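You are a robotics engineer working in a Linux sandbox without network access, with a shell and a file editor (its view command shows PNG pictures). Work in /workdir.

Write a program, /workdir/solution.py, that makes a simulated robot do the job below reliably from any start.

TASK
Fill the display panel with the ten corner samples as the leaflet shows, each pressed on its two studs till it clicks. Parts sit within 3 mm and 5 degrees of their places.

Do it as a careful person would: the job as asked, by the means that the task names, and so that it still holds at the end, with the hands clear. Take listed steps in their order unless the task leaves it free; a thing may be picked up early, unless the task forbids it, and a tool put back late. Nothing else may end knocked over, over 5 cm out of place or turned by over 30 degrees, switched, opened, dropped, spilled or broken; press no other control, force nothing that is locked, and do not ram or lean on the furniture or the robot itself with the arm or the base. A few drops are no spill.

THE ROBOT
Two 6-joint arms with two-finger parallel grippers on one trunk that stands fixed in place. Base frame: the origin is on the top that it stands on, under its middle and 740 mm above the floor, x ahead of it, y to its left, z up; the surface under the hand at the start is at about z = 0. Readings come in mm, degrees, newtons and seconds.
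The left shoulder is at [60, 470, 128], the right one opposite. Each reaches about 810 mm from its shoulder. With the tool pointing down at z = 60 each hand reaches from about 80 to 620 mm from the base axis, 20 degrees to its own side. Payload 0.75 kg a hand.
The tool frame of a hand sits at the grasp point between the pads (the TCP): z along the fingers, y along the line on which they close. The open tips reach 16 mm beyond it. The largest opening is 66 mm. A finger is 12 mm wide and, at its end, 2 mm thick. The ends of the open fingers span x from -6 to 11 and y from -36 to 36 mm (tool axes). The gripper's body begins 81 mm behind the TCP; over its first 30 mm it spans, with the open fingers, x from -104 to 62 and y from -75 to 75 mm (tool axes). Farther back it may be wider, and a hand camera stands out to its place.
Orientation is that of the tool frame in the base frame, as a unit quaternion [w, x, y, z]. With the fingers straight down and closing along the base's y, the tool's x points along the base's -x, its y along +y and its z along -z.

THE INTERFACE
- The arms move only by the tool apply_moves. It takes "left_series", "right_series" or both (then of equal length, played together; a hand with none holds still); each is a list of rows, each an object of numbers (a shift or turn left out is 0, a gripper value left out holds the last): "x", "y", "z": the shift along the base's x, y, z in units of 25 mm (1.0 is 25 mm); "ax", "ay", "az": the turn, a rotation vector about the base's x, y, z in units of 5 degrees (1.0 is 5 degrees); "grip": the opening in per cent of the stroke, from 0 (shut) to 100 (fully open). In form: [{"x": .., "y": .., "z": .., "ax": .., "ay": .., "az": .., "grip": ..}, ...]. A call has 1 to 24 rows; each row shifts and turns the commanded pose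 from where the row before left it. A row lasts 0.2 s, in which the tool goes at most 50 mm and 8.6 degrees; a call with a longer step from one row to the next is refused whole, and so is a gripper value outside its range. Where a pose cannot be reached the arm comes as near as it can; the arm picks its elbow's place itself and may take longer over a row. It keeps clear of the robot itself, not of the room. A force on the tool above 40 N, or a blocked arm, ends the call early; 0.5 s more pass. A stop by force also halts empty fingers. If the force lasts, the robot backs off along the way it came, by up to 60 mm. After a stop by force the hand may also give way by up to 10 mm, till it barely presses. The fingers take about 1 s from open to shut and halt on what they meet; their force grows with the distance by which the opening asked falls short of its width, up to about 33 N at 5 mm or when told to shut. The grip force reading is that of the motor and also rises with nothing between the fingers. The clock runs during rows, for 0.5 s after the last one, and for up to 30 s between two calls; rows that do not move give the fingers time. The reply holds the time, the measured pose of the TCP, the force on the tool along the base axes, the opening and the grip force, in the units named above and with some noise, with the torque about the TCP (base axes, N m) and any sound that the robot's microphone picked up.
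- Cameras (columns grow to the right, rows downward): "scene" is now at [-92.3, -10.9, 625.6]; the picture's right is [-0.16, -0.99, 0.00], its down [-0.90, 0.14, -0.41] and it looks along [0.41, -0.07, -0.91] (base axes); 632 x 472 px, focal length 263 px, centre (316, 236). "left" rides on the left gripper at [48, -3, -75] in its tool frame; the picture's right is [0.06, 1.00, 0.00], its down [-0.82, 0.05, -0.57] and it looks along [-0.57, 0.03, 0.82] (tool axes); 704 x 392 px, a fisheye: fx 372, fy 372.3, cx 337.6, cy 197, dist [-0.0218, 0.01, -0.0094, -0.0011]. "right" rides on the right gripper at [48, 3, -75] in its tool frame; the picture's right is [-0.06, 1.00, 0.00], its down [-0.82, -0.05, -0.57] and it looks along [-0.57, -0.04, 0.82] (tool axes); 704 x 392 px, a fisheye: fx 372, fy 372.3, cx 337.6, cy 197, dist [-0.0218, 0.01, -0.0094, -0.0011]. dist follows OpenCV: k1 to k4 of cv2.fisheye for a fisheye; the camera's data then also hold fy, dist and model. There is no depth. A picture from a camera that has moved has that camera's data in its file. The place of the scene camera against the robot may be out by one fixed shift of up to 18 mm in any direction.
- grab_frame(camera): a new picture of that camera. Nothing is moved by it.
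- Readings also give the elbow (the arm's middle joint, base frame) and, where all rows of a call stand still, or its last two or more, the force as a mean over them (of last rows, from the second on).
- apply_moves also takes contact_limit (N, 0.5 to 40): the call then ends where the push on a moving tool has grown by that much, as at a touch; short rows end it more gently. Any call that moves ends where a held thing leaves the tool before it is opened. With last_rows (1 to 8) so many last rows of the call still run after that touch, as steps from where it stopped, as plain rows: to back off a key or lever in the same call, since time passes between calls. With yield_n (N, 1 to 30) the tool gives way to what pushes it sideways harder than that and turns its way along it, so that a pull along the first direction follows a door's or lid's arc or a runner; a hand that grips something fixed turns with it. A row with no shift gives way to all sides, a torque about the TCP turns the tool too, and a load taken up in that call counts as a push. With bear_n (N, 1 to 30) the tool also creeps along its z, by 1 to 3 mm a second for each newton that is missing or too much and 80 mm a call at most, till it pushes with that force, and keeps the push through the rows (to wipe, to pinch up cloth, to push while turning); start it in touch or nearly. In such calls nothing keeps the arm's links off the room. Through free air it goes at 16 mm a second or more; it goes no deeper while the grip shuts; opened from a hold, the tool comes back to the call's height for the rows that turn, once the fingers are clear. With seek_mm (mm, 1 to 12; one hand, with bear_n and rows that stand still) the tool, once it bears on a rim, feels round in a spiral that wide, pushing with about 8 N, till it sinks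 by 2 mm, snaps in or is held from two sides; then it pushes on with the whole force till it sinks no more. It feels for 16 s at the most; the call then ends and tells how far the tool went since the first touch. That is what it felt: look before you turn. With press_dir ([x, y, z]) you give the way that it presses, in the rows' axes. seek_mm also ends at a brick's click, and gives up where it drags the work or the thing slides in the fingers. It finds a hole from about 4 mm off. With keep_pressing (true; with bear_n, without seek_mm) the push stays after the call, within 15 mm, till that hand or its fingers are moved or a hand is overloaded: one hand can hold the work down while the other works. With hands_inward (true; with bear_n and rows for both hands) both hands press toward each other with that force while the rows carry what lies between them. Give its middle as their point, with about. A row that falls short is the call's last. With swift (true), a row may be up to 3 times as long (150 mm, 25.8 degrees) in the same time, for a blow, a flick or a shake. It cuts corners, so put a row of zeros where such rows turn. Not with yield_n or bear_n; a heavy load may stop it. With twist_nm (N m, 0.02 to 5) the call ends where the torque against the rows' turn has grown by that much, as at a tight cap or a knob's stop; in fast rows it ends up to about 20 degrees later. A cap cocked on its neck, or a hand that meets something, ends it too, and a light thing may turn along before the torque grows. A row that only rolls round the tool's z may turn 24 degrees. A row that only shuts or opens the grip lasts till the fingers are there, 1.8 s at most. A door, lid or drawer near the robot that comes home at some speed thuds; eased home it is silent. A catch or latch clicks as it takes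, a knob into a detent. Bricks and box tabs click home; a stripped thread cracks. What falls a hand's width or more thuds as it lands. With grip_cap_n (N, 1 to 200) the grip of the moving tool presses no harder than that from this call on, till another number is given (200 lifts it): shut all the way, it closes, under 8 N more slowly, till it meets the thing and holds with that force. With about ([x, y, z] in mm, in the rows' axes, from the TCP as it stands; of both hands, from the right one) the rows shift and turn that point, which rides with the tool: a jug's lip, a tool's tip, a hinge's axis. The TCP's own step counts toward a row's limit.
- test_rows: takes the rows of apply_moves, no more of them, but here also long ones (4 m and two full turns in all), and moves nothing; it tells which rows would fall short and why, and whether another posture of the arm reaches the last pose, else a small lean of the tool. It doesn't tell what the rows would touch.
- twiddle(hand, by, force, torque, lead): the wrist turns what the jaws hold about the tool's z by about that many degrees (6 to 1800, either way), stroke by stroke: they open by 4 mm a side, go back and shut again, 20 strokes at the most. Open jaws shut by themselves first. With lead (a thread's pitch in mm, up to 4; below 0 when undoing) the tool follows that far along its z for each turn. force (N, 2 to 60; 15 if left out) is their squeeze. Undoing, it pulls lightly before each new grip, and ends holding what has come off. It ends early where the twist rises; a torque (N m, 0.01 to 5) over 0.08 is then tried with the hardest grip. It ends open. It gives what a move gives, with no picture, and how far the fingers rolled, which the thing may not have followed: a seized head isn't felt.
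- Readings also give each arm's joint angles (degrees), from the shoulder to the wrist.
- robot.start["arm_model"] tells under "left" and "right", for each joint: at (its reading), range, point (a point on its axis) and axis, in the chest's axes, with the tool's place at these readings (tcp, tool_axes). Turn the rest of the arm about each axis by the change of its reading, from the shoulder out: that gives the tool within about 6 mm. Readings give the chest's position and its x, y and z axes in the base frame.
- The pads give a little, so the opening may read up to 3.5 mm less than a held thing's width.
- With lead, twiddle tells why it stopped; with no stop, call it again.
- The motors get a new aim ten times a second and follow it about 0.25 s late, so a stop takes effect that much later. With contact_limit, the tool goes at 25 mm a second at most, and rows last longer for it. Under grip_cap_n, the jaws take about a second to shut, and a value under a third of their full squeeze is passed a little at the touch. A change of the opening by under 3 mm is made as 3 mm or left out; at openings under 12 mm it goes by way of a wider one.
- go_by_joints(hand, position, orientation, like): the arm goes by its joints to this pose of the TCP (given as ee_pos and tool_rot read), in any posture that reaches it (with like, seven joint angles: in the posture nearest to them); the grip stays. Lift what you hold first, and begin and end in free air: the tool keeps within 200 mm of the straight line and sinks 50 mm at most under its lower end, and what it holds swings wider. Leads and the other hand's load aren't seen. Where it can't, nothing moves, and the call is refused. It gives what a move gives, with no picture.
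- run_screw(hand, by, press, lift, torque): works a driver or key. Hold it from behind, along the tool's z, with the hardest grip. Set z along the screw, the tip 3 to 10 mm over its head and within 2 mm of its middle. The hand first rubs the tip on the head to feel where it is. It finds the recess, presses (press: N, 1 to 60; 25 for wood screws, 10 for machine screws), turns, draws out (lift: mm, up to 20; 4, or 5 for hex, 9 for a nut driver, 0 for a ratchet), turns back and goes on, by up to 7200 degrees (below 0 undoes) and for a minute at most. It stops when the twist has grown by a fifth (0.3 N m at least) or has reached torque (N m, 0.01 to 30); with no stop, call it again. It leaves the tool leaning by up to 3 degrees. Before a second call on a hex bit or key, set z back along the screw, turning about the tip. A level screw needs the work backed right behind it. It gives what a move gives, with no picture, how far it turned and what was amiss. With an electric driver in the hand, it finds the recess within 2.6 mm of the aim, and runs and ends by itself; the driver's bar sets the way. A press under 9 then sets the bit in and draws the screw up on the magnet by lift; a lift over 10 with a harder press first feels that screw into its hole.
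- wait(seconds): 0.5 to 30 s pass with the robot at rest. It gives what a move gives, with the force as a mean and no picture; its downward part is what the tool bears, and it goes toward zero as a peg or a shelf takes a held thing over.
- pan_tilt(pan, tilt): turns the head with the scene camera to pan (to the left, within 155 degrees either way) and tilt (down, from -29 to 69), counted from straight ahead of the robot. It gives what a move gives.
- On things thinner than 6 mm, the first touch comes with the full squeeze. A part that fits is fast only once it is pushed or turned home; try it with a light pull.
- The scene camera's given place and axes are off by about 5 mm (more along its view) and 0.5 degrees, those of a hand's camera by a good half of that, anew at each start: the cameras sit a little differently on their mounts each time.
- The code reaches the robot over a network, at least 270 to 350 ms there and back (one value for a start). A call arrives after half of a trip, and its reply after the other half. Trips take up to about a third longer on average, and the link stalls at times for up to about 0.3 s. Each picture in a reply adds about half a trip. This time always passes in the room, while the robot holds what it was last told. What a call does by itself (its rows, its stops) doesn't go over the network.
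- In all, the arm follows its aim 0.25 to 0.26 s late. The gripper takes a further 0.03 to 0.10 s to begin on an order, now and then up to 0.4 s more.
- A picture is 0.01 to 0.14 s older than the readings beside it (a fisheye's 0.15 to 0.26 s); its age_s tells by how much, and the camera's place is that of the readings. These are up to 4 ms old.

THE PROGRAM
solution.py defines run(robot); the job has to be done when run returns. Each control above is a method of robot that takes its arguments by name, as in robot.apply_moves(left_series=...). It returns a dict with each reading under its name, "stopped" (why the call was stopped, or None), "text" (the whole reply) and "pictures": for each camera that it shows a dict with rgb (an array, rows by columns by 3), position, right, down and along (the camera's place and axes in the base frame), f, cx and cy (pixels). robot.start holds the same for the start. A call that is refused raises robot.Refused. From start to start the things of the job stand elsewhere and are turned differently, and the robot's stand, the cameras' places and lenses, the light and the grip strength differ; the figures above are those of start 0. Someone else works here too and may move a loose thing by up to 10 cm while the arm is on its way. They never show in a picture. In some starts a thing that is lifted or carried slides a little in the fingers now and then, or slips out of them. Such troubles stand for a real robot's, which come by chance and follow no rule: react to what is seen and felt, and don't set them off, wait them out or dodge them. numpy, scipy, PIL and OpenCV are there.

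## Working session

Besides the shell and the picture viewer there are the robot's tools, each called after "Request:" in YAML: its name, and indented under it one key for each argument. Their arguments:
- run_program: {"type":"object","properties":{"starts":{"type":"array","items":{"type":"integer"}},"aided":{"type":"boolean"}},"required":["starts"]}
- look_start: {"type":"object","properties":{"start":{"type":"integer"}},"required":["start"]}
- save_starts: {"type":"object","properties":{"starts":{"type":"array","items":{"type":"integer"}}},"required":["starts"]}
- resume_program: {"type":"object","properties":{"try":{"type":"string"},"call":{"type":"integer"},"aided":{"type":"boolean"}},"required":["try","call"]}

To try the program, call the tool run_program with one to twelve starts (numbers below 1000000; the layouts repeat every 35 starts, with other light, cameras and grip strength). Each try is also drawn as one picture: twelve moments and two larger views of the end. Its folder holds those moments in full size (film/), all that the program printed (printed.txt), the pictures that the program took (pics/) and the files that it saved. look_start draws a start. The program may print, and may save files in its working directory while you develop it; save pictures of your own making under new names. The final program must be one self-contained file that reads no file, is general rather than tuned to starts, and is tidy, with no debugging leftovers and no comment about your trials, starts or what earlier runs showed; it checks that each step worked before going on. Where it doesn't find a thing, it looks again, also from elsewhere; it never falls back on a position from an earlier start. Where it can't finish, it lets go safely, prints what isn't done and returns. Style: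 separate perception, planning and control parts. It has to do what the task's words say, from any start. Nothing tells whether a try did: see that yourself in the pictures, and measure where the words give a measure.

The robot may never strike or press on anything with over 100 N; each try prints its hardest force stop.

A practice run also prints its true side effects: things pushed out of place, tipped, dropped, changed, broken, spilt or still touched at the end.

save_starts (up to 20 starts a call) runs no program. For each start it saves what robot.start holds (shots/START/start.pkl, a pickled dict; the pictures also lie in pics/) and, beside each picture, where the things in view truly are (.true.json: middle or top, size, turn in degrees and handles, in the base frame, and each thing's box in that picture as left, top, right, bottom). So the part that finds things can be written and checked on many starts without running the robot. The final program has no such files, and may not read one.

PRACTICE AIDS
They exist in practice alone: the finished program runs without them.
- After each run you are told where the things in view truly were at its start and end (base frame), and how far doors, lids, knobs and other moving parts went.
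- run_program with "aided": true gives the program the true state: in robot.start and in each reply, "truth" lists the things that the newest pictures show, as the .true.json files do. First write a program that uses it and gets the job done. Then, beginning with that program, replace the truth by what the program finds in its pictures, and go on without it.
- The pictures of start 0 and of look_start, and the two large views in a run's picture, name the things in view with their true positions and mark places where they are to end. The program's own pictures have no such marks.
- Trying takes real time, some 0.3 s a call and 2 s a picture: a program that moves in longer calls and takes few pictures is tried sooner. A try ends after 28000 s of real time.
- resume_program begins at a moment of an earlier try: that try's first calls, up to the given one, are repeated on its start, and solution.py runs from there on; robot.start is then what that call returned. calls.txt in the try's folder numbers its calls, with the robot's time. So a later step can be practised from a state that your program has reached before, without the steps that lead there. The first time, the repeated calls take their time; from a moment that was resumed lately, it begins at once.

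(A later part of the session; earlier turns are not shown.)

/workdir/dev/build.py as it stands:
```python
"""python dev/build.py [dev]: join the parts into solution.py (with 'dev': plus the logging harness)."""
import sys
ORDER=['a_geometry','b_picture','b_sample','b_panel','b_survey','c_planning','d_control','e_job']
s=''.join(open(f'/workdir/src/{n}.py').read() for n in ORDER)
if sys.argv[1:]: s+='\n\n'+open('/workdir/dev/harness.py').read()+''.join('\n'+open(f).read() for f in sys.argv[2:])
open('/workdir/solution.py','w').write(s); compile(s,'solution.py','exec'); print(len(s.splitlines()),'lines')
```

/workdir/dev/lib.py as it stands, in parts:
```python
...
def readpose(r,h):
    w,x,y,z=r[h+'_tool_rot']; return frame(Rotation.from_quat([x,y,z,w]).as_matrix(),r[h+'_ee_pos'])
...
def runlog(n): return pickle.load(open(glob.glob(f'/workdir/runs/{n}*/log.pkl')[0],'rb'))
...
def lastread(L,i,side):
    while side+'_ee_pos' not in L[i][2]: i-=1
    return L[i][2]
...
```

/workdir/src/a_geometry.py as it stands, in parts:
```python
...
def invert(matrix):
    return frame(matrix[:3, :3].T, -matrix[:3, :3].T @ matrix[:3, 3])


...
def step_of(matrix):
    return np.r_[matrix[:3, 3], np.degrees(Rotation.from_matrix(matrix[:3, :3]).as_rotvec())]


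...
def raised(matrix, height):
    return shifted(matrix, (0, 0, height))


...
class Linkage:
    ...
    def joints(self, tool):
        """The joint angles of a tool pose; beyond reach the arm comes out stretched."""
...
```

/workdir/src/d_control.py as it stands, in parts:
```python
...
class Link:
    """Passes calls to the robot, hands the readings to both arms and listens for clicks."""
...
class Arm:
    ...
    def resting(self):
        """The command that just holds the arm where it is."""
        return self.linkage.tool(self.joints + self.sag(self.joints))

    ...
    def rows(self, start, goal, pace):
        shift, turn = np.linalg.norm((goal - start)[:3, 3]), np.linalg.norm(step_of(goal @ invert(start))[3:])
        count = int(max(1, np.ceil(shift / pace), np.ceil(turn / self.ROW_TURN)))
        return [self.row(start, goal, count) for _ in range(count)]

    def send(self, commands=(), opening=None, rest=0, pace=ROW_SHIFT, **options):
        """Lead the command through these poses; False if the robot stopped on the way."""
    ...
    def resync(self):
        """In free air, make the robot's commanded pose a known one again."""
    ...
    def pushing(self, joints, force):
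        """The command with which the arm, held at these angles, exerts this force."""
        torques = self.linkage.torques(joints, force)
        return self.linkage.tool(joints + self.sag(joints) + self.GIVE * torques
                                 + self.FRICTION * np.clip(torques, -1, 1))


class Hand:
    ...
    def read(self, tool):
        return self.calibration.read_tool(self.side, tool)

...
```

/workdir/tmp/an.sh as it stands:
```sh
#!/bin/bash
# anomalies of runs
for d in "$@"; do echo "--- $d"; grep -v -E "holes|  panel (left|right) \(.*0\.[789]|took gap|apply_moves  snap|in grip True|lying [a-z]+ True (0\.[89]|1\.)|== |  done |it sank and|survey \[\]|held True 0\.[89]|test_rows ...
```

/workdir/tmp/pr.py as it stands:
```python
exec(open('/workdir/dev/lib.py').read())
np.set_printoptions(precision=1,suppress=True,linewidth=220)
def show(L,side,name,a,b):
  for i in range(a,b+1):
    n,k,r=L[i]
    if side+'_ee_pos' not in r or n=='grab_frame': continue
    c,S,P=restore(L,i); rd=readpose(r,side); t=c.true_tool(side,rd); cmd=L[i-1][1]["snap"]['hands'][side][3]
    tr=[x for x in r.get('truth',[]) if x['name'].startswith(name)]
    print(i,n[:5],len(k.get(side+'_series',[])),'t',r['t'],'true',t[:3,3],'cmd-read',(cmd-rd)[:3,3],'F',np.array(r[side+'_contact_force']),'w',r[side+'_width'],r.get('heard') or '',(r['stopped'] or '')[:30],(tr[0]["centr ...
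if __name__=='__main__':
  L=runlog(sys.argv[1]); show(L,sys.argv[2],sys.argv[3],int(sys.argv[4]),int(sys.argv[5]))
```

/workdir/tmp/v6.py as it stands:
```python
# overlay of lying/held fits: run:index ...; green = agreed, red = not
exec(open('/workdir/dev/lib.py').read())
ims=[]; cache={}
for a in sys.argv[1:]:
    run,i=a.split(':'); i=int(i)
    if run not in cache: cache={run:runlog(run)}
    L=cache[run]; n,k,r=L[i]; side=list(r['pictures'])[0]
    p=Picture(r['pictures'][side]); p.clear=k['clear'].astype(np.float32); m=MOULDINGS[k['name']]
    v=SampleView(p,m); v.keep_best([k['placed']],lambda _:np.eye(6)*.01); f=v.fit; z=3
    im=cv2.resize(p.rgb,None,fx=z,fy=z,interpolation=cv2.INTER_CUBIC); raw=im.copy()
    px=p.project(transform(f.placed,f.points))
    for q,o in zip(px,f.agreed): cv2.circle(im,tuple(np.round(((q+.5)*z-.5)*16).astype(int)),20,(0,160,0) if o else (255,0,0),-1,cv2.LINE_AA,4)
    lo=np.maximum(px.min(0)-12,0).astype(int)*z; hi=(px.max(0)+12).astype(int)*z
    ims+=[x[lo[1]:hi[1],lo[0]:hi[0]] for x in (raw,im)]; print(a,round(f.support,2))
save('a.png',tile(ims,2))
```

```bash
cd /workdir; sed -i 's/|test_rows"/|test_rows|seek F|end real|lying [a-z]+ True 0\\.7"/' tmp/an.sh; tmp/an.sh 024_start{7,11,13,14,16,17,18,19,20,21,23,24}; grep -A14 "== orange" runs/024_start17/trace.txt | cut -c1-170; grep "done" runs/024_start20/trace.txt | cut -c1-150
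```

```text
--- 024_start7
 37    76   put down
--- 024_start11
--- 024_start13
 89   152   held True 0.71 97 slid [-1.9 -0.4  4.6 -1.6 -4.5 -0.4]
116   211   lying black False 0.4 78 moved [15.5 18.4 -0.1 -0.2 -0.1 -6.6] z,tilt [8.9 0.3] ([408.0, 208.0, 18.0], -91.0, 0, [9.0, 27.0])
118   213   lying black False 0.56 91 moved [18.  26.3  0.9  0.7 -0.5 -1.7] z,tilt [9.9 0.9] ([408.0, 208.0, 18.0], -91.0, 0, [9.0, 27.0])
118   213 SETBACK in take it isn't where it was seen
--- 024_start14
172   321   held True 1.0 123 slid [ 0.5 -0.2  0.8 -1.  -2.7 -0.8]
200   381   held True 0.78 102 slid [ 1.9 -0.2  6.2 -2.2 -8.9  0.4]
206   393   put down
294   540    ! apply_moves stopped in row 6 (right hand): the held thing left the tool; the commanded pose is now the measured one  
294   540 SETBACK in mount the right hand was stopped: stopped in row 6 (right hand): the held thing left the tool; the commanded pose is now the measured one
317   598   held True 1.0 200 slid [ 0.6  0.5 -1.6  1.7 -2.   0.8]
--- 024_start16
172   308   held True 1.0 122 slid [ 0.3  0.1  0.7  0.6 -2.6  0.2]
--- 024_start17
 83   153   lying silver True 0.65 99 moved [ 0.9  3.  -3.3 -0.9 -1.5 -0.1] z,tilt [ 8.1 10.7] ([482.0, -446.0, 17.0], -105.0, 9, [-1.0, 35.0])
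204   368   held True 1.0 110 slid [ 1.5  0.   3.4  0.2 -5.7 -0. ]
254   454   lying orange True 0.66 83 moved [ 0.7  2.6 -3.  -0.1 -0.7  0.2] z,tilt [9.  0.7] ([463.0, -239.0, 18.0], -76.0, 0, [9.0, 27.0])
275   500    ! apply_moves  pop 
--- 024_start18
--- 024_start19
 43    77   put down
 70   121   lying gold False 0.43 83 moved [15.1 26.   0.   0.3  0.1 -9.4] z,tilt [9.  0.4] ([345.0, 332.0, 19.0], -154.0, 0, [9.0, 29.0])
 72   123   lying gold False 0.51 113 moved [14.7 46.5  0.8  0.2  0.1 24.5] z,tilt [9.8 0.2] ([345.0, 332.0, 19.0], -154.0, 0, [9.0, 29.0])
 72   123 SETBACK in take it isn't where it was seen
195   340   held True 1.0 124 slid [ 0.5 -0.2  2.6 -1.  -2.6 -0.2]
225   398   held True 1.0 111 slid [ 0.4 -0.1  2.  -0.6 -2.7 -0.1]
314   557   held True 1.0 267 slid [-0.6 -0.1 -0.6 -0.6  2.7 -0.1]
--- 024_start20
 43    99   held True 0.68 136 slid [ 0.7 -0.1 -0.8  0.5 -1.5 -0.3]
--- 024_start21
 37    78    ! apply_moves stopped in row 1 (right hand): the held thing left the tool; the commanded pose is now the measured one  
 37    78 SETBACK in mount the right hand was stopped: stopped in row 1 (right hand): the held thing left the tool; the commanded pose is now the measured one
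 54   106   press right tips True [ 0.4 -0.8 20.3] w 42.8
 92   165   lying silver True 0.57 86 moved [ 0.9  2.5 -2.9  0.4 -2.   0.4] z,tilt [9.5 2.2] ([419.0, -374.0, 18.0], -74.0, 0, [9.0, 26.0])
258   460   held True 1.0 122 slid [ 1.9 -2.  -0.6 -1.4 -2.7 -0.2]
260   465   held True 1.0 122 slid [ 0.7  0.2  0.6  0.7 -3.2  0.3]
272   498    ! apply_moves  pop 
273   499    ! go_by_joints  snap 
--- 024_start23
 57   103   held True 0.65 117 slid [-3.2  0.8  9.8 -2.7 14.9  1.3]
 76   139   press left in grip False [ 5.7 -6.2 31.2] w 21.8
 88   160   press left tips True [-1.7  2.3 21.5] w 41.8
170   301   put down
241   429   held True 1.0 110 slid [ 1.3  0.1  4.   0.3 -4.5 -0.1]
--- 024_start24
 37    76   put down
 99   184   lying silver True 0.68 104 moved [ 1.7 -0.3 -2.1 -0.4 -0.  -0.1] z,tilt [9.  0.1] ([464.0, -394.0, 18.0], 130.0, 0, [9.0, 26.0])
269   510   held True 1.0 136 slid [ 0.3 -0.5 -2.2  0.4  1.7  0.2]
249   444 == orange right at [ 462.3 -244.    18.   149.2    0. ] hold [36.  10.5 21.5] lean 0 flipped False
252   452   lying orange True 0.99 149 moved [ 2.7 -0.3  3.  -0.4  0.2 -1.4] z,tilt [12.   0.5] ([463.0, -239.0, 18.0], -76.0, 0, [9.0, 27.0])
254   454   lying orange True 0.66 83 moved [ 0.7  2.6 -3.  -0.1 -0.7  0.2] z,tilt [9.  0.7] ([463.0, -239.0, 18.0], -76.0, 0, [9.0, 27.0])
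259   461   held True 0.98 135 slid [ 1.6 -0.6 -2.8 -0.5  0.6  0.2]
259   461   took gap [36.5 11.   3.1] w 20.3
261   464   held True 0.98 121 slid [ 1.3  1.   3.8  4.4 -5.2  0.1]
261   464   holes [-0.9 -0.8 34.6 -0.8 -1.3 28.6] (198, 0.86) F [-1.7 -4.3 -0.5]
264   468   holes [ 0.6 -0.7  9.2  0.6 -0.7  9.1] (94, 0.91) F [ 1.7  5.  -0.4]
269   475   holes [1.2 1.  3.7 1.  0.8 3.7] (103, 0.94) F [-0.1 -2.7  4.6]
270   493   seek F [ 0.2 -0.   9.2]
271   493   holes [-0.1  0.3  1.1 -0.2  0.1  2.3] (107, 0.98) F [ 0.2 -0.   9.2]
272   496    ! apply_moves  snap 
272   496   press right in grip True [ 3.3  5.7 20.2] w 20.2
275   500    ! apply_moves  pop 
277   501   done orange [360.1 -16.4  -0.4] ([249.0, -80.0, 35.0], -90.0, 0, [26.0, 44.0]) ([355.0, -16.0, 20.0], -90.0, 0, [9.0, 31.0]) real 838
 50   109   done blue [352.2 -19.   -0.9] ([449.0, -80.0, 35.0], -90.0, 0, [25.0, 44.0]) ([356.0, -16.0, 20.0], -90.0, 0, [9.0, 31.0]) real 231
 76   150   done gold [352.7 -18.7  -1. ] ([449.0, 48.0, 35.0], -90.0, 0, [25.0, 45.0]) ([356.0, -16.0, 20.0], -90.0, 0, [9.0, 31.0]) real 315
105   202   done silver [352.2 -19.3  -1.1] ([400.0, -80.0, 34.0], -91.0, 0, [25.0, 42.0]) ([356.0, -16.0, 20.0], -90.0, 0, [9.0, 31.0]) real 423
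130   243   done black [352.  -18.3  -1. ] ([401.0, 48.0, 34.0], -90.0, 0, [25.0, 43.0]) ([356.0, -16.0, 20.0], -90.0, 0, [9.0, 31.0]) real 493
162   302   done brown [353.3 -14.9  -1.2] ([349.0, -76.0, 35.0], -92.0, 0, [25.0, 45.0]) ([357.0, -12.0, 20.0], -90.0, 0, [9.0, 31.0]) real 616
192   360   done red [353.2 -15.   -1.3] ([351.0, 52.0, 34.0], -90.0, 0, [25.0, 43.0]) ([357.0, -12.0, 20.0], -90.0, 0, [9.0, 31.0]) real 711
223   415   done pink [352.9 -14.2  -1.2] ([301.0, -75.0, 34.0], -90.0, 0, [25.0, 42.0]) ([357.0, -12.0, 20.0], -90.0, 0, [9.0, 31.0]) real 793
246   448   done white [352.8 -13.9  -1.3] ([300.0, 53.0, 34.0], -91.0, 0, [25.0, 43.0]) ([357.0, -12.0, 20.0], -90.0, 0, [9.0, 31.0]) real 851
276   504   done orange [353.4 -13.3  -1.2] ([250.0, -74.0, 34.0], -90.0, 0, [25.0, 43.0]) ([357.0, -11.0, 20.0], -90.0, 0, [9.0, 31.0]) real 938
297   535   done green [353.3 -13.   -1.3] ([251.0, 54.0, 34.0], -91.0, 0, [25.0, 43.0]) ([357.0, -11.0, 20.0], -90.0, 0, [9.0, 31.0]) real 990
```

```bash
cd /workdir && grep -l " pop" runs/02*/trace.txt; OMP_NUM_THREADS=1 timeout 500 python tmp/pr.py 024_start17 right orange 268 277 | cut -c1-190; echo; sed -n '/^258/,/^276/p' runs/024_start21/trace.txt | cut -c1-150; OMP_NUM_THREADS=1 timeout 500 python tmp/pr.py 024_start21 right orange 264 276 | cut -c1-190; python - <<'E'
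exec(open('/workdir/dev/lib.py').read())
L=runlog('024_start17'); t=L[275][2]['text']; print(t[t.find('heard')-10:][:200]); print([ (k,v) for k,v in L[275][1].items() if k!='snap'])
L=runlog('024_start21'); print(L[272][2].get('heard'),L[273][2].get('heard')); print([ (k,v) for k,v in L[272][1].items() if k!='snap'])
E
```

```text
runs/024_start17/trace.txt
runs/024_start21/trace.txt
268 apply 7 t 475.1 true [252.8 -58.9  52.2] cmd-read [-4.6  1.6 -0.6] F [-0.1 -2.7  4.6] w 20.3   ([248.0, -78.0, 38.0], -90.0, [28.0, 48.0])
270 apply 6 t 493.4 true [254.2 -58.6  47.8] cmd-read [-6.1  1.2  3.6] F [2.8 7.4 6.8] w 20.2   ([249.0, -79.0, 35.0], -90.0, [25.0, 46.0])
272 apply 4 t 496.0 true [254.4 -58.7  47.5] cmd-read [-7.1 -0.3 -4.9] F [ 3.3  5.7 20.2] w 20.2 snap  ([249.0, -79.0, 34.0], -89.0, [24.0, 44.0])
273 apply 3 t 497.5 true [254.3 -58.6  47.2] cmd-read [-3.4  4.8 12.4] F [2.5 5.8 5.8] w 20.2   ([249.0, -78.0, 34.0], -89.0, [25.0, 43.0])
274 apply 1 t 498.7 true [252.5 -60.9  44.9] cmd-read [-1.6  7.2 14.8] F [1.1 3.5 1.8] w 26.7   ([249.0, -79.0, 34.0], -89.0, [25.0, 43.0])
275 apply 3 t 500.3 true [250.8 -65.5  79.7] cmd-read [-0.9 12.1 27.8] F [ 0.9  1.1 -2.8] w 30.7 pop  ([249.0, -80.0, 35.0], -90.0, [26.0, 44.0])
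276 go_by 0 t 501.4 true [250.4 -64.2  80.6] cmd-read [-0.5 10.8 26.9] F [0.2 1.3 0.1] w 30.7   ([249.0, -80.0, 35.0], -90.0, [26.0, 44.0])

258   460   held True 1.0 122 slid [ 1.9 -2.  -0.6 -1.4 -2.7 -0.2]
258   460   took gap [36.8 11.3  4. ] w 20.1
260   465   held True 1.0 122 slid [ 0.7  0.2  0.6  0.7 -3.2  0.3]
260   465   holes [ 0.5  5.7 37.7  0.5  5.6 35.1] (259, 0.85) F [-1.4 -3.8 -0.7]
263   469   holes [0.2 1.4 9.4 0.3 1.4 9.8] (165, 0.92) F [ 2.5  4.6 -1.5]
266   473   holes [1.5 2.8 5.6 1.5 2.8 5.7] (164, 0.91) F [-0.9 -1.7 10.4]
267   491   seek F [-0.1 -1.6  9.4]
268   491   holes [ 0.2 -0.5  1.5  0.3 -0.4  2. ] (145, 0.87) F [-0.1 -1.6  9.4]
269   494    ! apply_moves  snap 
269   494   press right in grip True [ 1.3 -3.1 25.4] w 20.1
272   498    ! apply_moves  pop 
273   499    ! go_by_joints  snap 
274   499   done orange [352.8 -18.7  -0.9] ([250.0, -79.0, 34.0], -90.0, 0, [25.0, 43.0]) ([357.0, -15.0, 20.0], -90.0, 0, [9.0, 31.0]) real 858
275   499 == green right at [ 244.9 -241.5   18.   134.1    0. ] hold [35.  10.  21.5] lean 0 flipped False
277   504   lying green True 0.99 269 moved [ 0.6 -0.7  3.9 -0.7  0.1 -2.4] z,tilt [12.9  0.7] ([253.0, -240.0, 18.0], -92.0, 0, [9.0, 27.0])
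284   513   took gap [36.3 10.8  5.1] w 19.2
286   517   holes [-0.4  2.8 38.8 -0.3  2.9 38.3] (96, 0.78) F [-2.3 -7.1 -1.1]
288   519   holes [1.8 2.2 9.  1.9 2.3 9.2] (91, 0.78) F [-1.3 -3.5  0.1]
293   526   holes [0.8 2.7 6.1 0.9 2.7 6.1] (98, 0.78) F [-1.9 -2.9 10.7]
294   542    ! apply_moves stopped in row 6 (right hand): it sank and bears again, or is held from two sides; the commanded pose is now t  
294   542   seek F [ 1.1 -0.6  9.6]
295   542   held True 0.97 308 slid [-0.6 -0.5 -1.1 -2.2  1.7  0.4]
295   542   holes [ 0.2 -0.1  1.7 -0.1 -0.5  1.7] (94, 0.72) F [ 1.1 -0.6  9.6]
299   548    ! apply_moves  snap 
299   548   press right in grip True [ 2.4  4.3 25.2] w 19.2
304   554   done green [353.2 -17.9  -0.6] ([249.0, 49.0, 34.0], -89.0, 0, [25.0, 43.0]) ([356.0, -15.0, 20.0], -90.0, 0, [9.0, 31.0]) real 958
305   561 end real 963
264 apply 2 t 471.2 true [243.  -60.2  52.4] cmd-read [ 0.2  5.9 14.5] F [ 1.5  6.4 -0.8] w 20.1   ([248.0, -80.0, 41.0], -90.0, [31.0, 50.0])
265 apply 7 t 473.4 true [241.8 -60.1  51.5] cmd-read [ 0.1  2.6 -4.2] F [-0.9 -1.7 10.4] w 20.1   ([247.0, -80.0, 39.0], -90.0, [30.0, 49.0])
267 apply 6 t 491.3 true [245.  -58.1  46.2] cmd-read [-3.2  0.6  1.1] F [ 0.4 -1.4 12.9] w 20.1   ([250.0, -78.0, 35.0], -90.0, [26.0, 45.0])
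269 apply 4 t 493.8 true [244.9 -58.4  44.7] cmd-read [-2.7  0.9 -5.5] F [ 1.3 -3.1 25.4] w 20.1 snap  ([250.0, -78.0, 34.0], -90.0, [25.0, 43.0])
270 apply 3 t 495.2 true [244.8 -58.4  44.7] cmd-read [ 1.3  6.1 10.9] F [ 1.  -1.9 13.4] w 20.1   ([250.0, -78.0, 34.0], -90.0, [25.0, 43.0])
271 apply 1 t 496.5 true [239.1 -56.2  41.6] cmd-read [ 7.2  4.  14.2] F [-0.8 -0.1  1.9] w 26.4   ([250.0, -78.0, 34.0], -90.0, [25.0, 43.0])
272 apply 3 t 497.9 true [237.  -58.4  73.3] cmd-read [ 8.5  6.3 30.2] F [ 0.5  0.6 -2.7] w 30.4 pop  ([250.0, -79.0, 34.0], -90.0, [25.0, 43.0])
273 go_by 0 t 499.0 true [237.1 -57.3  74.3] cmd-read [ 8.5  5.1 29.2] F [-0.3  1.5  0.3] w 30.4 snap  ([250.0, -79.0, 34.0], -90.0, [25.0, 43.0])
276 apply 10 t 503.5 true [ 261.1 -232.5   81.3] cmd-read [ 0.7 -0.1  0.4] F [-0.4  0.2  0.5] w 66.0   ([250.0, -79.0, 34.0], -90.0, [25.0, 43.0])
.0, 57.9]
heard: pop
[('right_series', [{'x': 0.0, 'y': 0.0, 'z': 0.64, 'ax': 0.0, 'ay': 0.0, 'az': 0.0, 'grip': 45.75757575757576}, {'x': 0.0, 'y': 0.0, 'z': 0.64, 'ax': 0.0, 'ay': 0.0, 'az': 0.0}, {'x': 0.0, 'y': 0.0, 'z': 0.64, 'ax': 0.0, 'ay': 0.0, 'az': 0.0}])]
pop snap
[('right_series', [{'x': 0.0, 'y': 0.0, 'z': 0.64, 'ax': 0.0, 'ay': 0.0, 'az': 0.0, 'grip': 45.60606060606061}, {'x': 0.0, 'y': 0.0, 'z': 0.64, 'ax': 0.0, 'ay': 0.0, 'az': 0.0}, {'x': 0.0, 'y': 0.0, 'z': 0.64, 'ax': 0.0, 'ay': 0.0, 'az': 0.0}])]
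```

```bash
cd /workdir && cat > tmp/rel.py <<'E'
exec(open('/workdir/dev/lib.py').read())
np.set_printoptions(precision=1,suppress=True,linewidth=220)
import collections
H=collections.Counter(); rows=[]
for d in sorted(glob.glob('/workdir/runs/024*')):
    L=pickle.load(open(d+'/log.pkl','rb'))
    for i,(n,k,r) in enumerate(L):
        if r.get('heard'): H[str(r['heard'])]+=1
        for side in('left','right'):
            S=k.get(side+'_series')
            if S and len(S)==1 and S[0].get('grip',0)>5 and 'x' not in S[0] and L[i-1][1]['snap']['hands'][side][0]:
                a=readpose(lastread(L,i-1,side),side); b=readpose(r,side); c=readpose(L[i+1][2],side)
                seek=[('stop' if L[j][2]['stopped'] else 'nostop') for j in range(max(i-12,0),i) if 'seek_mm' in L[j][1]]
                rows.append((d[-7:],i,seek[-1] if seek else 'plain',(invert(a)@b)[:3,3],(invert(a)@c)[:3,3]))
print(H)
for kind in('plain','stop','nostop'):
    a=[x for x in rows if x[2]==kind]; y=np.abs([x[3][1] for x in a]); y2=np.abs([x[4][1] for x in a])
    print(kind,len(a),'open',np.percentile(y,[50,90,100]),'risen',np.percentile(y2,[50,90,100]))
    for x in sorted(a,key=lambda x:-abs(x[4][1]))[:4]: print('   ',x)
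E
OMP_NUM_THREADS=1 timeout 500 python tmp/rel.py; OMP_NUM_THREADS=1 python tmp/v6.py 024_start23:57 024_start13:89 024_start20:43
```

```text
Counter({'snap': 121, 'pop': 2})
plain 89 open [0.2 0.7 1.6] risen [1.1 2.4 4.4]
    ('start17', 128, 'plain', array([ 0.1, -1.6, -0.2]), array([ -0. ,  -4.4, -35.1]))
    ('start14', 282, 'plain', array([0.2, 0.1, 1. ]), array([  1.6,   3.4, -36. ]))
    ('start21', 140, 'plain', array([ 0.1,  0.2, -0.2]), array([  0.1,  -3.2, -36. ]))
    ('start19', 146, 'plain', array([ 0.3, -0.2,  0.2]), array([  2.4,  -3. , -30.6]))
stop 24 open [0.2 0.7 1.8] risen [0.8 2.7 5.3]
    ('start21', 301, 'stop', array([ 0.2, -0.2,  0. ]), array([ -0.5,  -5.3, -41.8]))
    ('start19', 176, 'stop', array([-0.5, -0.7,  0.1]), array([ 13.3,  -3.2, -29.7]))
    ('start13', 108, 'stop', array([ 0.1, -0.1, -0.1]), array([  0.6,   2.7, -35.2]))
    ('start16', 187, 'stop', array([-0.8,  0.5, -0.2]), array([  6.5,   2.6, -31.9]))
nostop 11 open [2.  3.  3.3] risen [ 6.9 22.6 30.8]
    ('start14', 154, 'nostop', array([ 0.1, -0.4,  0.1]), array([-11.8,  30.8, -29.5]))
    ('start20', 158, 'nostop', array([-2. , -3.3,  1.6]), array([  4.3, -22.6, -20.7]))
    ('start14', 228, 'nostop', array([-0.1, -0.1, -0.3]), array([  2.5, -20.9, -31.4]))
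    ('start14', 185, 'nostop', array([-5.7, -2. ,  5.1]), array([-12.6, -14.9, -18.3]))
024_start23:57 0.66
024_start13:89 0.71
024_start20:43 0.68
```

View /workdir/tmp/a.png

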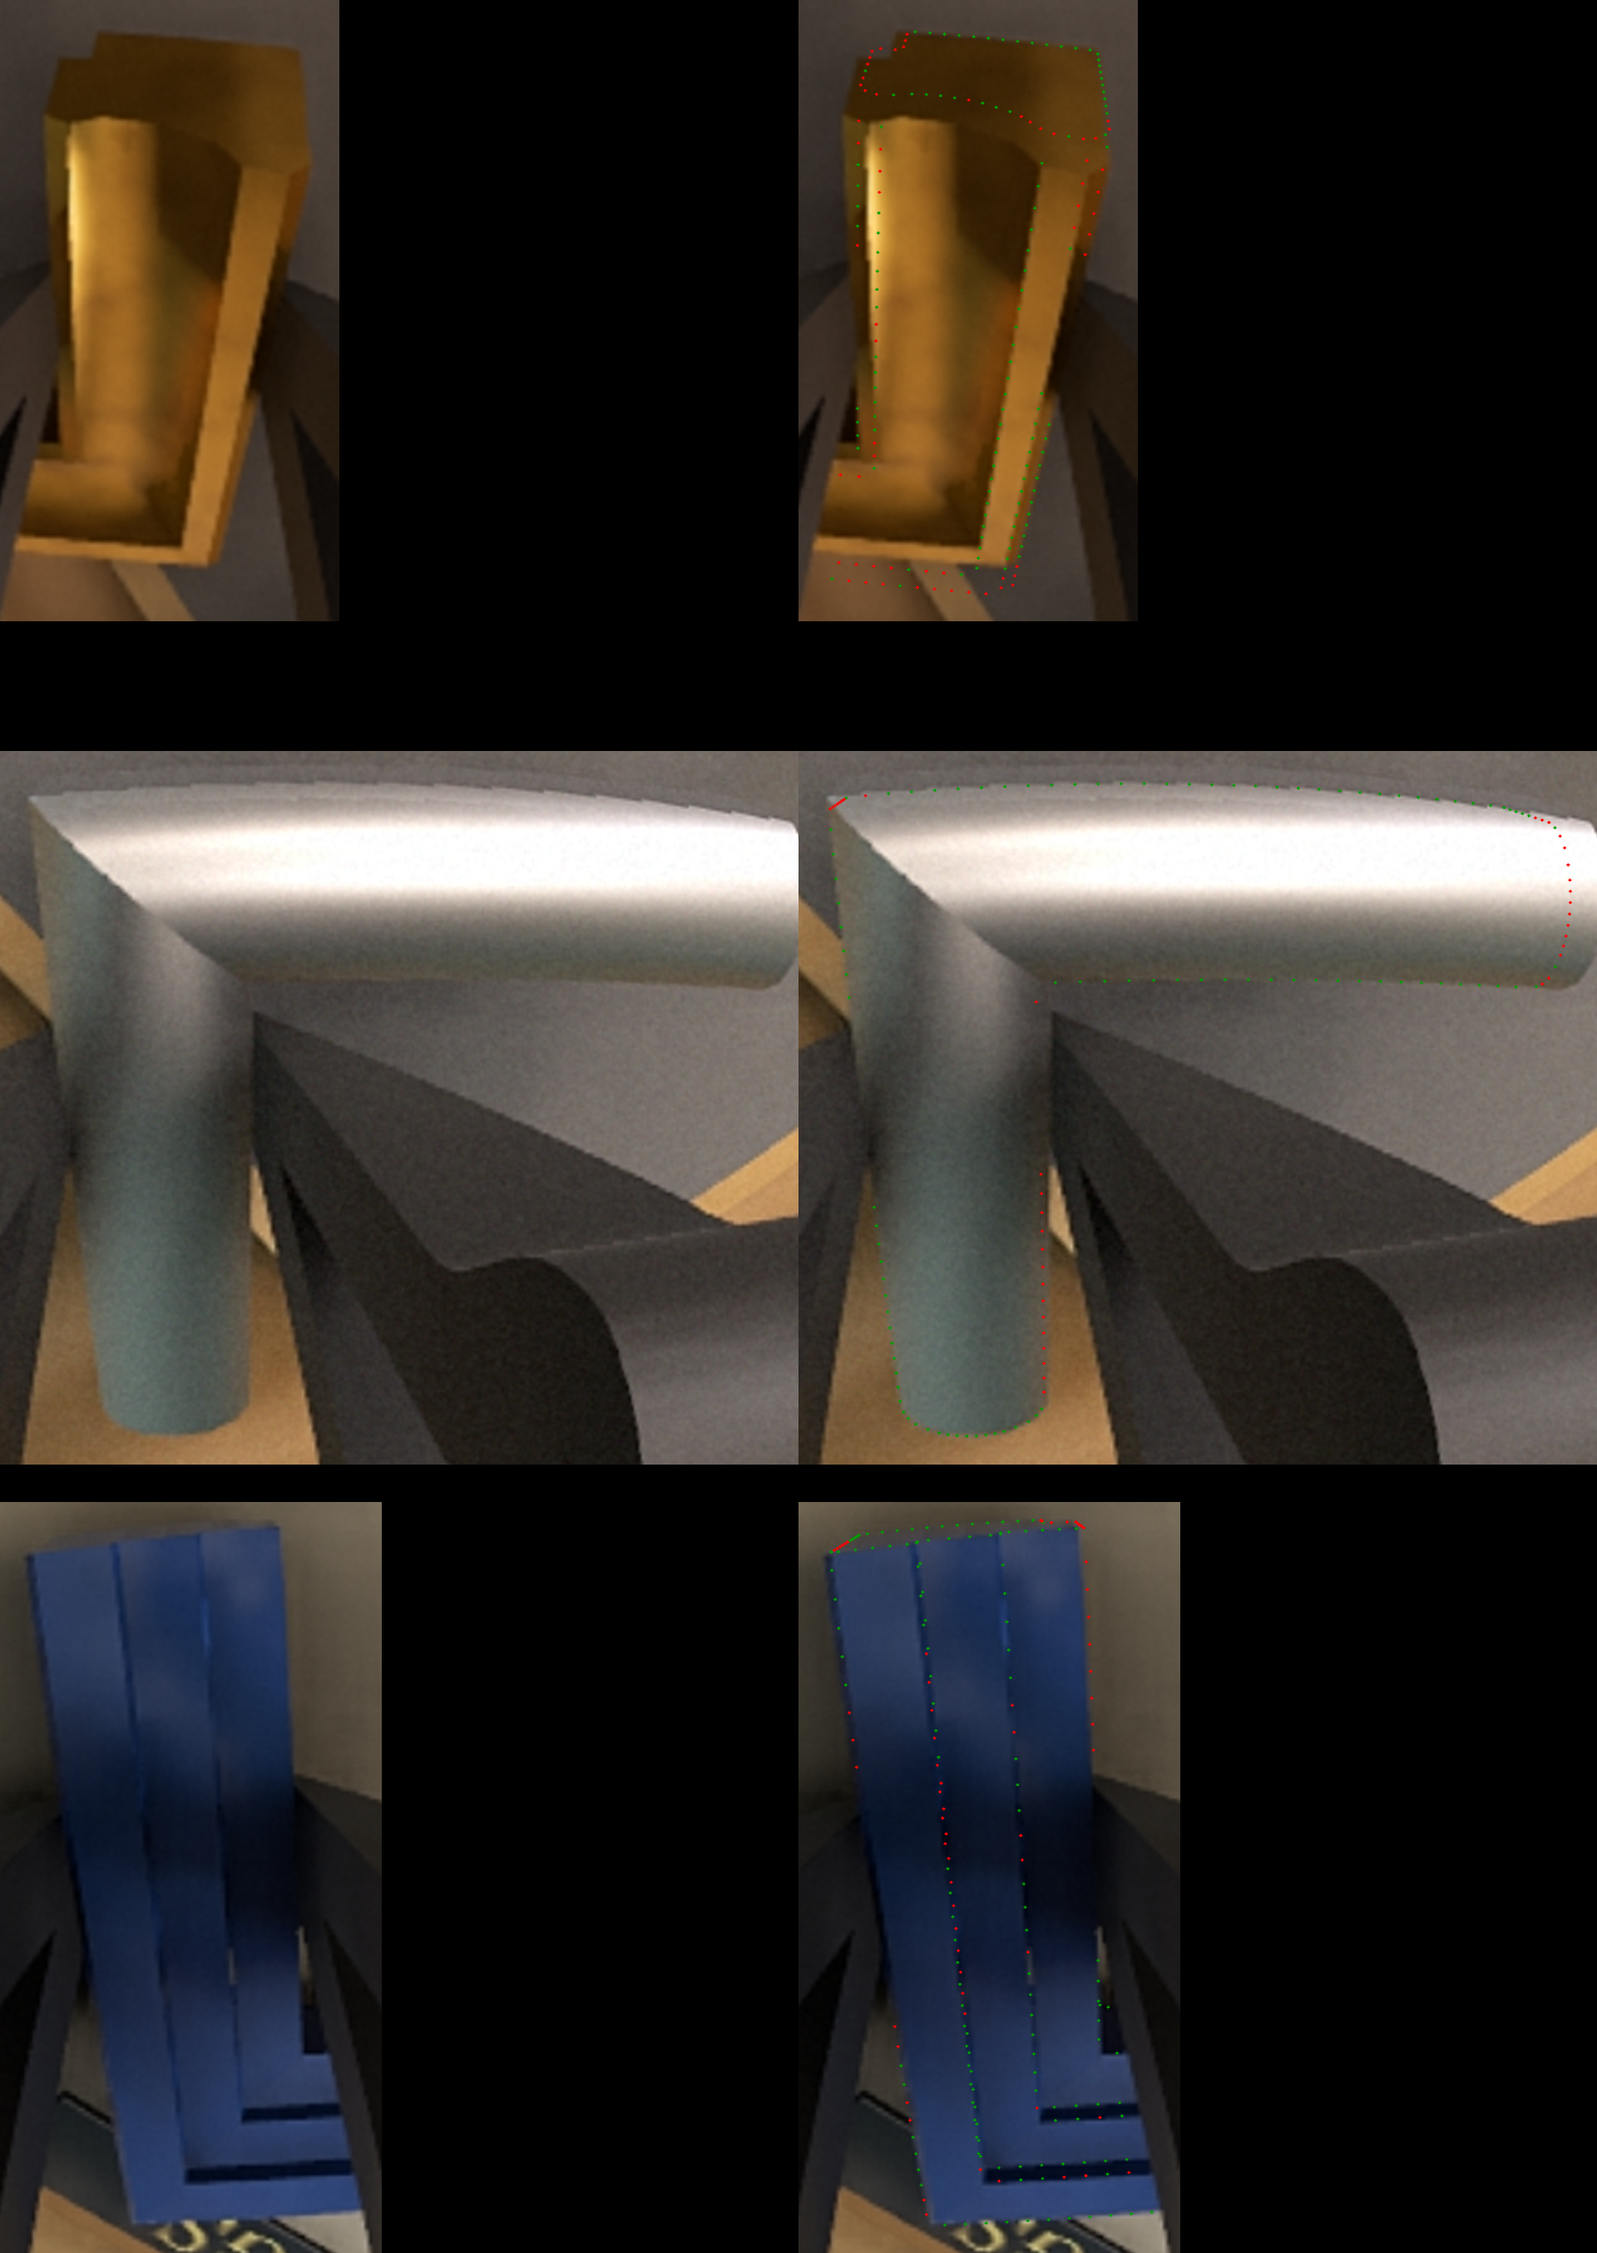

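```bash
cd /workdir && OMP_NUM_THREADS=1 timeout 500 python tmp/pr.py 024_start14 left black 143 157 | cut -c1-190; python - <<'E'
exec(open('/workdir/dev/lib.py').read())
for run in('024_start14','024_start20'):
  L=runlog(run)
  for i,(n,k,r) in enumerate(L):
    if 'seek_mm' in k: print(i,[ (a,b) for a,b in r.items() if not a.startswith(('left_','right_','chest','head','text','pictures','truth'))], round(r['t']-lastread(L,i-1,'left')['t'],1))
E
```

```text
143 apply 2 t 253.5 true [344.3 -58.9  58.5] cmd-read [ 1.5 -0.2 24.3] F [  4.7 -10.6  -0.4] w 22.2   ([401.0, 50.0, 34.0], -90.0, [25.0, 43.0])
144 apply 2 t 254.7 true [343.4 -59.8  59.4] cmd-read [ 3.6 -0.8 24. ] F [ 5.5 -9.8 -0.7] w 22.2   ([401.0, 50.0, 34.0], -90.0, [25.0, 43.0])
146 apply 2 t 256.8 true [344.4 -57.3  55.7] cmd-read [ 3.6 -1.3 20.7] F [ 4.8 -8.5 -0.1] w 22.2   ([401.0, 50.0, 34.0], -90.0, [25.0, 43.0])
147 apply 7 t 259.0 true [343.4 -56.4  49.7] cmd-read [ 1.  -0.3  5. ] F [ 2.3 -2.4  2. ] w 22.2   ([401.0, 50.0, 34.0], -90.0, [25.0, 43.0])
149 apply 6 t 277.4 true [344.5 -56.1  47.5] cmd-read [-0.1 -0.6  7.3] F [-6.2  0.2 14.1] w 22.2   ([401.0, 50.0, 34.0], -90.0, [25.0, 43.0])
151 apply 5 t 280.1 true [344.7 -56.1  47.2] cmd-read [-1.9  4.4 -6.1] F [-8.7  5.2 24.7] w 22.2   ([401.0, 50.0, 34.0], -90.0, [25.0, 43.0])
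152 apply 2 t 281.3 true [344.6 -55.9  46. ] cmd-read [ -3.    6.1 -11.3] F [-4.9 -2.1 28.2] w 22.4 snap  ([401.0, 50.0, 34.0], -90.0, [25.0, 43.0])
153 apply 4 t 282.9 true [344.6 -56.   45.9] cmd-read [ 2.5 -2.8 20.5] F [-2.8 -4.  11.7] w 22.2   ([401.0, 50.0, 34.0], -90.0, [25.0, 43.0])
154 apply 1 t 285.3 true [344.2 -56.2  45.8] cmd-read [ 2.9 -2.6 20.6] F [ 0.5 -0.9  0.1] w 28.3   ([401.0, 50.0, 34.0], -90.0, [25.0, 43.0])
155 apply 3 t 286.8 true [371.  -39.5  77.3] cmd-read [-24.1 -19.2  37.1] F [-3.8  4.7 -0.8] w 32.3   ([401.0, 51.0, 34.0], -90.0, [25.0, 43.0])
156 go_by 0 t 287.8 true [369.7 -39.6  77.6] cmd-read [-22.8 -19.1  36.8] F [-1.   2.  -1.1] w 32.3   ([401.0, 51.0, 34.0], -90.0, [25.0, 43.0])
42 [('stopped', 'stopped in row 6 (right hand): it sank and bears again, or is held from two sides; the commanded pose is now the measured one'), ('t', 91.0), ("right joints allow a turn about the tool's z of", [250.0, -90.0]), ('the right tool went since the first touch', [0.7, -0.2, -3.5]), ('stopped in row 6 (right hand)', 'it sank and bears again, or is held from two sides; the commanded pose is now the measured one')] 12.0
149 [('stopped', None), ('t', 277.4), ("left joints allow a turn about the tool's z of", [190.0, -160.0]), ('the left tool went since the first touch', [1.2, 0.6, -0.5])] 18.4
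180 [('stopped', None), ('t', 348.8), ("right joints allow a turn about the tool's z of", [330.0, -20.0]), ('the right tool went since the first touch', [-0.7, 0.3, -0.9])] 18.6
224 [('stopped', None), ('t', 435.9), ("left joints allow a turn about the tool's z of", [200.0, -140.0]), ('the left tool went since the first touch', [-0.6, -0.2, -0.2])] 18.5
316 [('stopped', None), ('t', 597.8), ("right joints allow a turn about the tool's z of", [310.0, -30.0]), ('the right tool went since the first touch', [-0.4, -0.3, -1.4])] 18.0
328 [('stopped', 'stopped in row 6 (right hand): it sank and bears again, or is held from two sides; the commanded pose is now the measured one'), ('t', 626.8), ("right joints allow a turn about the tool's z of", [310.0, -30.0]), ('the right tool went since the first touch', [2.0, -2.8, -4.9]), ('stopped in row 6 (right hand)', 'it sank and bears again, or is held from two sides; the commanded pose is now the measured one')] 16.3
42 [('stopped', None), ('t', 99.4), ("right joints allow a turn about the tool's z of", [170.0, -170.0]), ('the right tool went since the first touch', [0.1, -0.5, -0.8])] 18.7
96 [('stopped', 'stopped in row 6 (right hand): it sank and bears again, or is held from two sides; the commanded pose is now the measured one'), ('t', 191.2), ("right joints allow a turn about the tool's z of", [250.0, -90.0]), ('the right tool went since the first touch', [1.6, 3.4, -5.5]), ('stopped in row 6 (right hand)', 'it sank and bears again, or is held from two sides; the commanded pose is now the measured one')] 8.8
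151 [('stopped', None), ('t', 288.8), ("left joints allow a turn about the tool's z of", [10.0, -330.0]), ('the left tool went since the first touch', [0.7, 1.2, -0.9])] 17.9
267 [('stopped', 'stopped in row 6 (right hand): it sank and bears again, or is held from two sides; the commanded pose is now the measured one'), ('t', 494.0), ("right joints allow a turn about the tool's z of", [230.0, -110.0]), ('the right tool went since the first touch', [1.4, 3.7, -5.0]), ('stopped in row 6 (right hand)', 'it sank and bears again, or is held from two sides; the commanded pose is now the measured one')] 8.9
```

```bash
cd /workdir && sed -n '147,151p' runs/024_start14/calls.txt | cut -c1-120; cat > dev/x1.py <<'E'
def run(robot):
    link=Link(robot); side='left'; arm=link.arms[side]; r0=arm.read.copy()
    def say(n): print(n,step_of(arm.read@invert(r0))[3:],(arm.read-r0)[:3,3],'F',arm.force,'w',arm.width,'clicks',link.clicks,arm.in_step,(arm.stopped or '')[:60])
    say('start')
    arm.resync(); say('resync')
    for f in (18,24,30,36,42):
        arm.send([arm.pushing(arm.linkage.joints(r0),(0,0,-f))],rest=1,pace=8); say(f'push {f}')
        if link.clicks: break
    arm.send([arm.resting()],rest=1,pace=15); say('ease')
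    arm.send(opening=arm.width+6); say('open')
    arm.send([raised(arm.command,16)],pace=20); say('rise16')
    arm.send([raised(arm.command,32)],pace=20); say('rise48')
E
python dev/build.py dev dev/x1.py
```

```text
147 259.0 s apply_moves
148 259.3 s grab_frame
149 277.4 s apply_moves
150 277.7 s grab_frame
151 280.1 s apply_moves
1960 lines
```

Request:
resume_program:
  try: "runs/024_start14"
  call: 149

```text
start 14: the program ran to its end; ended at 289 s after 9 calls; force stops 0; side effects: none; picture: runs/025_start14/film.png
truly, at the start (base frame, mm): gold corner sample middle [423.0, 365.0, 19.0], turned 2.0 degrees; black corner sample middle [464.0, 210.0, 18.0], turned -89.0 degrees; red corner sample middle [358.0, -240.0, 18.0], turned -77.0 degrees; white corner sample middle [358.0, 210.0, 18.0], turned -91.0 degrees; green corner sample middle [254.0, -240.0, 18.0], turned -92.0 degrees; blue corner sample middle [308.0, -430.0, 19.0], turned 95.0 degrees; silver corner sample middle [482.0, -406.0, 18.0], turned 3.0 degrees; brown corner sample middle [252.0, 210.0, 19.0], turned -94.0 degrees; pink corner sample middle [205.0, 403.0, 18.0], turned -21.0 degrees; orange corner sample middle [463.0, -240.0, 18.0], turned -76.0 degrees; display panel middle [357.0, -15.0, 20.0], turned -90.0 degrees; sample job board middle [357.0, -15.0, 5.0], turned -90.0 degrees; leaflet middle [647.0, -1.0, 133.0], turned -90.0 degrees; yellow shirt middle [424.0, 509.0, 36.0], its own corners (two of the hem, then the upper outer ends) [[319.0, 494.0, 6.0], [407.0, 469.0, 6.0], [493.0, 448.0, 12.0], [353.0, 565.0, 5.0]], the middle of its top edge [525.0, 559.0, 12.0], 21% lying open; shirt tray middle [422.0, 505.0, 45.0], turned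 -90.0 degrees
truly, at the end (base frame, mm): gold corner sample middle [449.0, 50.0, 35.0], turned -90.0 degrees; black corner sample middle [401.0, 50.0, 34.0], turned -90.0 degrees; red corner sample middle [358.0, -239.0, 18.0], turned -77.0 degrees; white corner sample middle [358.0, 210.0, 18.0], turned -91.0 degrees; green corner sample middle [254.0, -240.0, 18.0], turned -92.0 degrees; blue corner sample middle [450.0, -78.0, 35.0], turned -90.0 degrees; silver corner sample middle [400.0, -78.0, 34.0], turned -90.0 degrees; brown corner sample middle [349.0, -78.0, 35.0], turned -91.0 degrees; pink corner sample middle [205.0, 403.0, 18.0], turned -21.0 degrees; orange corner sample middle [463.0, -239.0, 18.0], turned -76.0 degrees; display panel middle [357.0, -14.0, 20.0], turned -90.0 degrees; sample job board middle [357.0, -15.0, 5.0], turned -90.0 degrees; leaflet middle [647.0, -1.0, 133.0], turned -90.0 degrees
start [0. 0. 0.] [0. 0. 0.] F [-1.4 -1.1  9.2] w 22.2 clicks 0 False 
resync [-0.2 -0.1  0.1] [ 0.  -0.1  0.1] F [-1.3  1.2  4.3] w 22.2 clicks 0 True 
push 18 [0.1 0.1 0.1] [-0.1  0.1 -0.1] F [-3.3  5.6 14.3] w 22.2 clicks 0 True 
push 24 [0.2 0.2 0.3] [-0.1  0.1 -0.4] F [ 1.9  0.6 21. ] w 22.2 clicks 0 True 
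push 30 [0.1 0.2 0.1] [-0.1  0.2 -0.4] F [-0.4  1.4 21. ] w 22.2 clicks 0 True 
push 36 [0.2 0.2 0.3] [-0.4  0.2 -1.1] F [ 5.1 -8.5 28.4] w 22.2 clicks 1 True 
ease [0.2 0.3 0.3] [-0.3  0.  -0.9] F [0.1 0.7 0.7] w 22.2 clicks 1 True 
open [0.1 0.1 0.1] [ 0.4 -0.5 -1.2] F [ 0.7 -1.5  0.8] w 28.3 clicks 1 True 
rise16 [0.7 0.3 0.3] [-0.1  0.5  7.5] F [-1.6  3.6 -2.3] w 28.3 clicks 1 True 
rise48 [0.4 0.1 0.5] [ 1.1 -1.2 42.2] F [-1.4  4.1 -1.8] w 28.3 clicks 1 True
```

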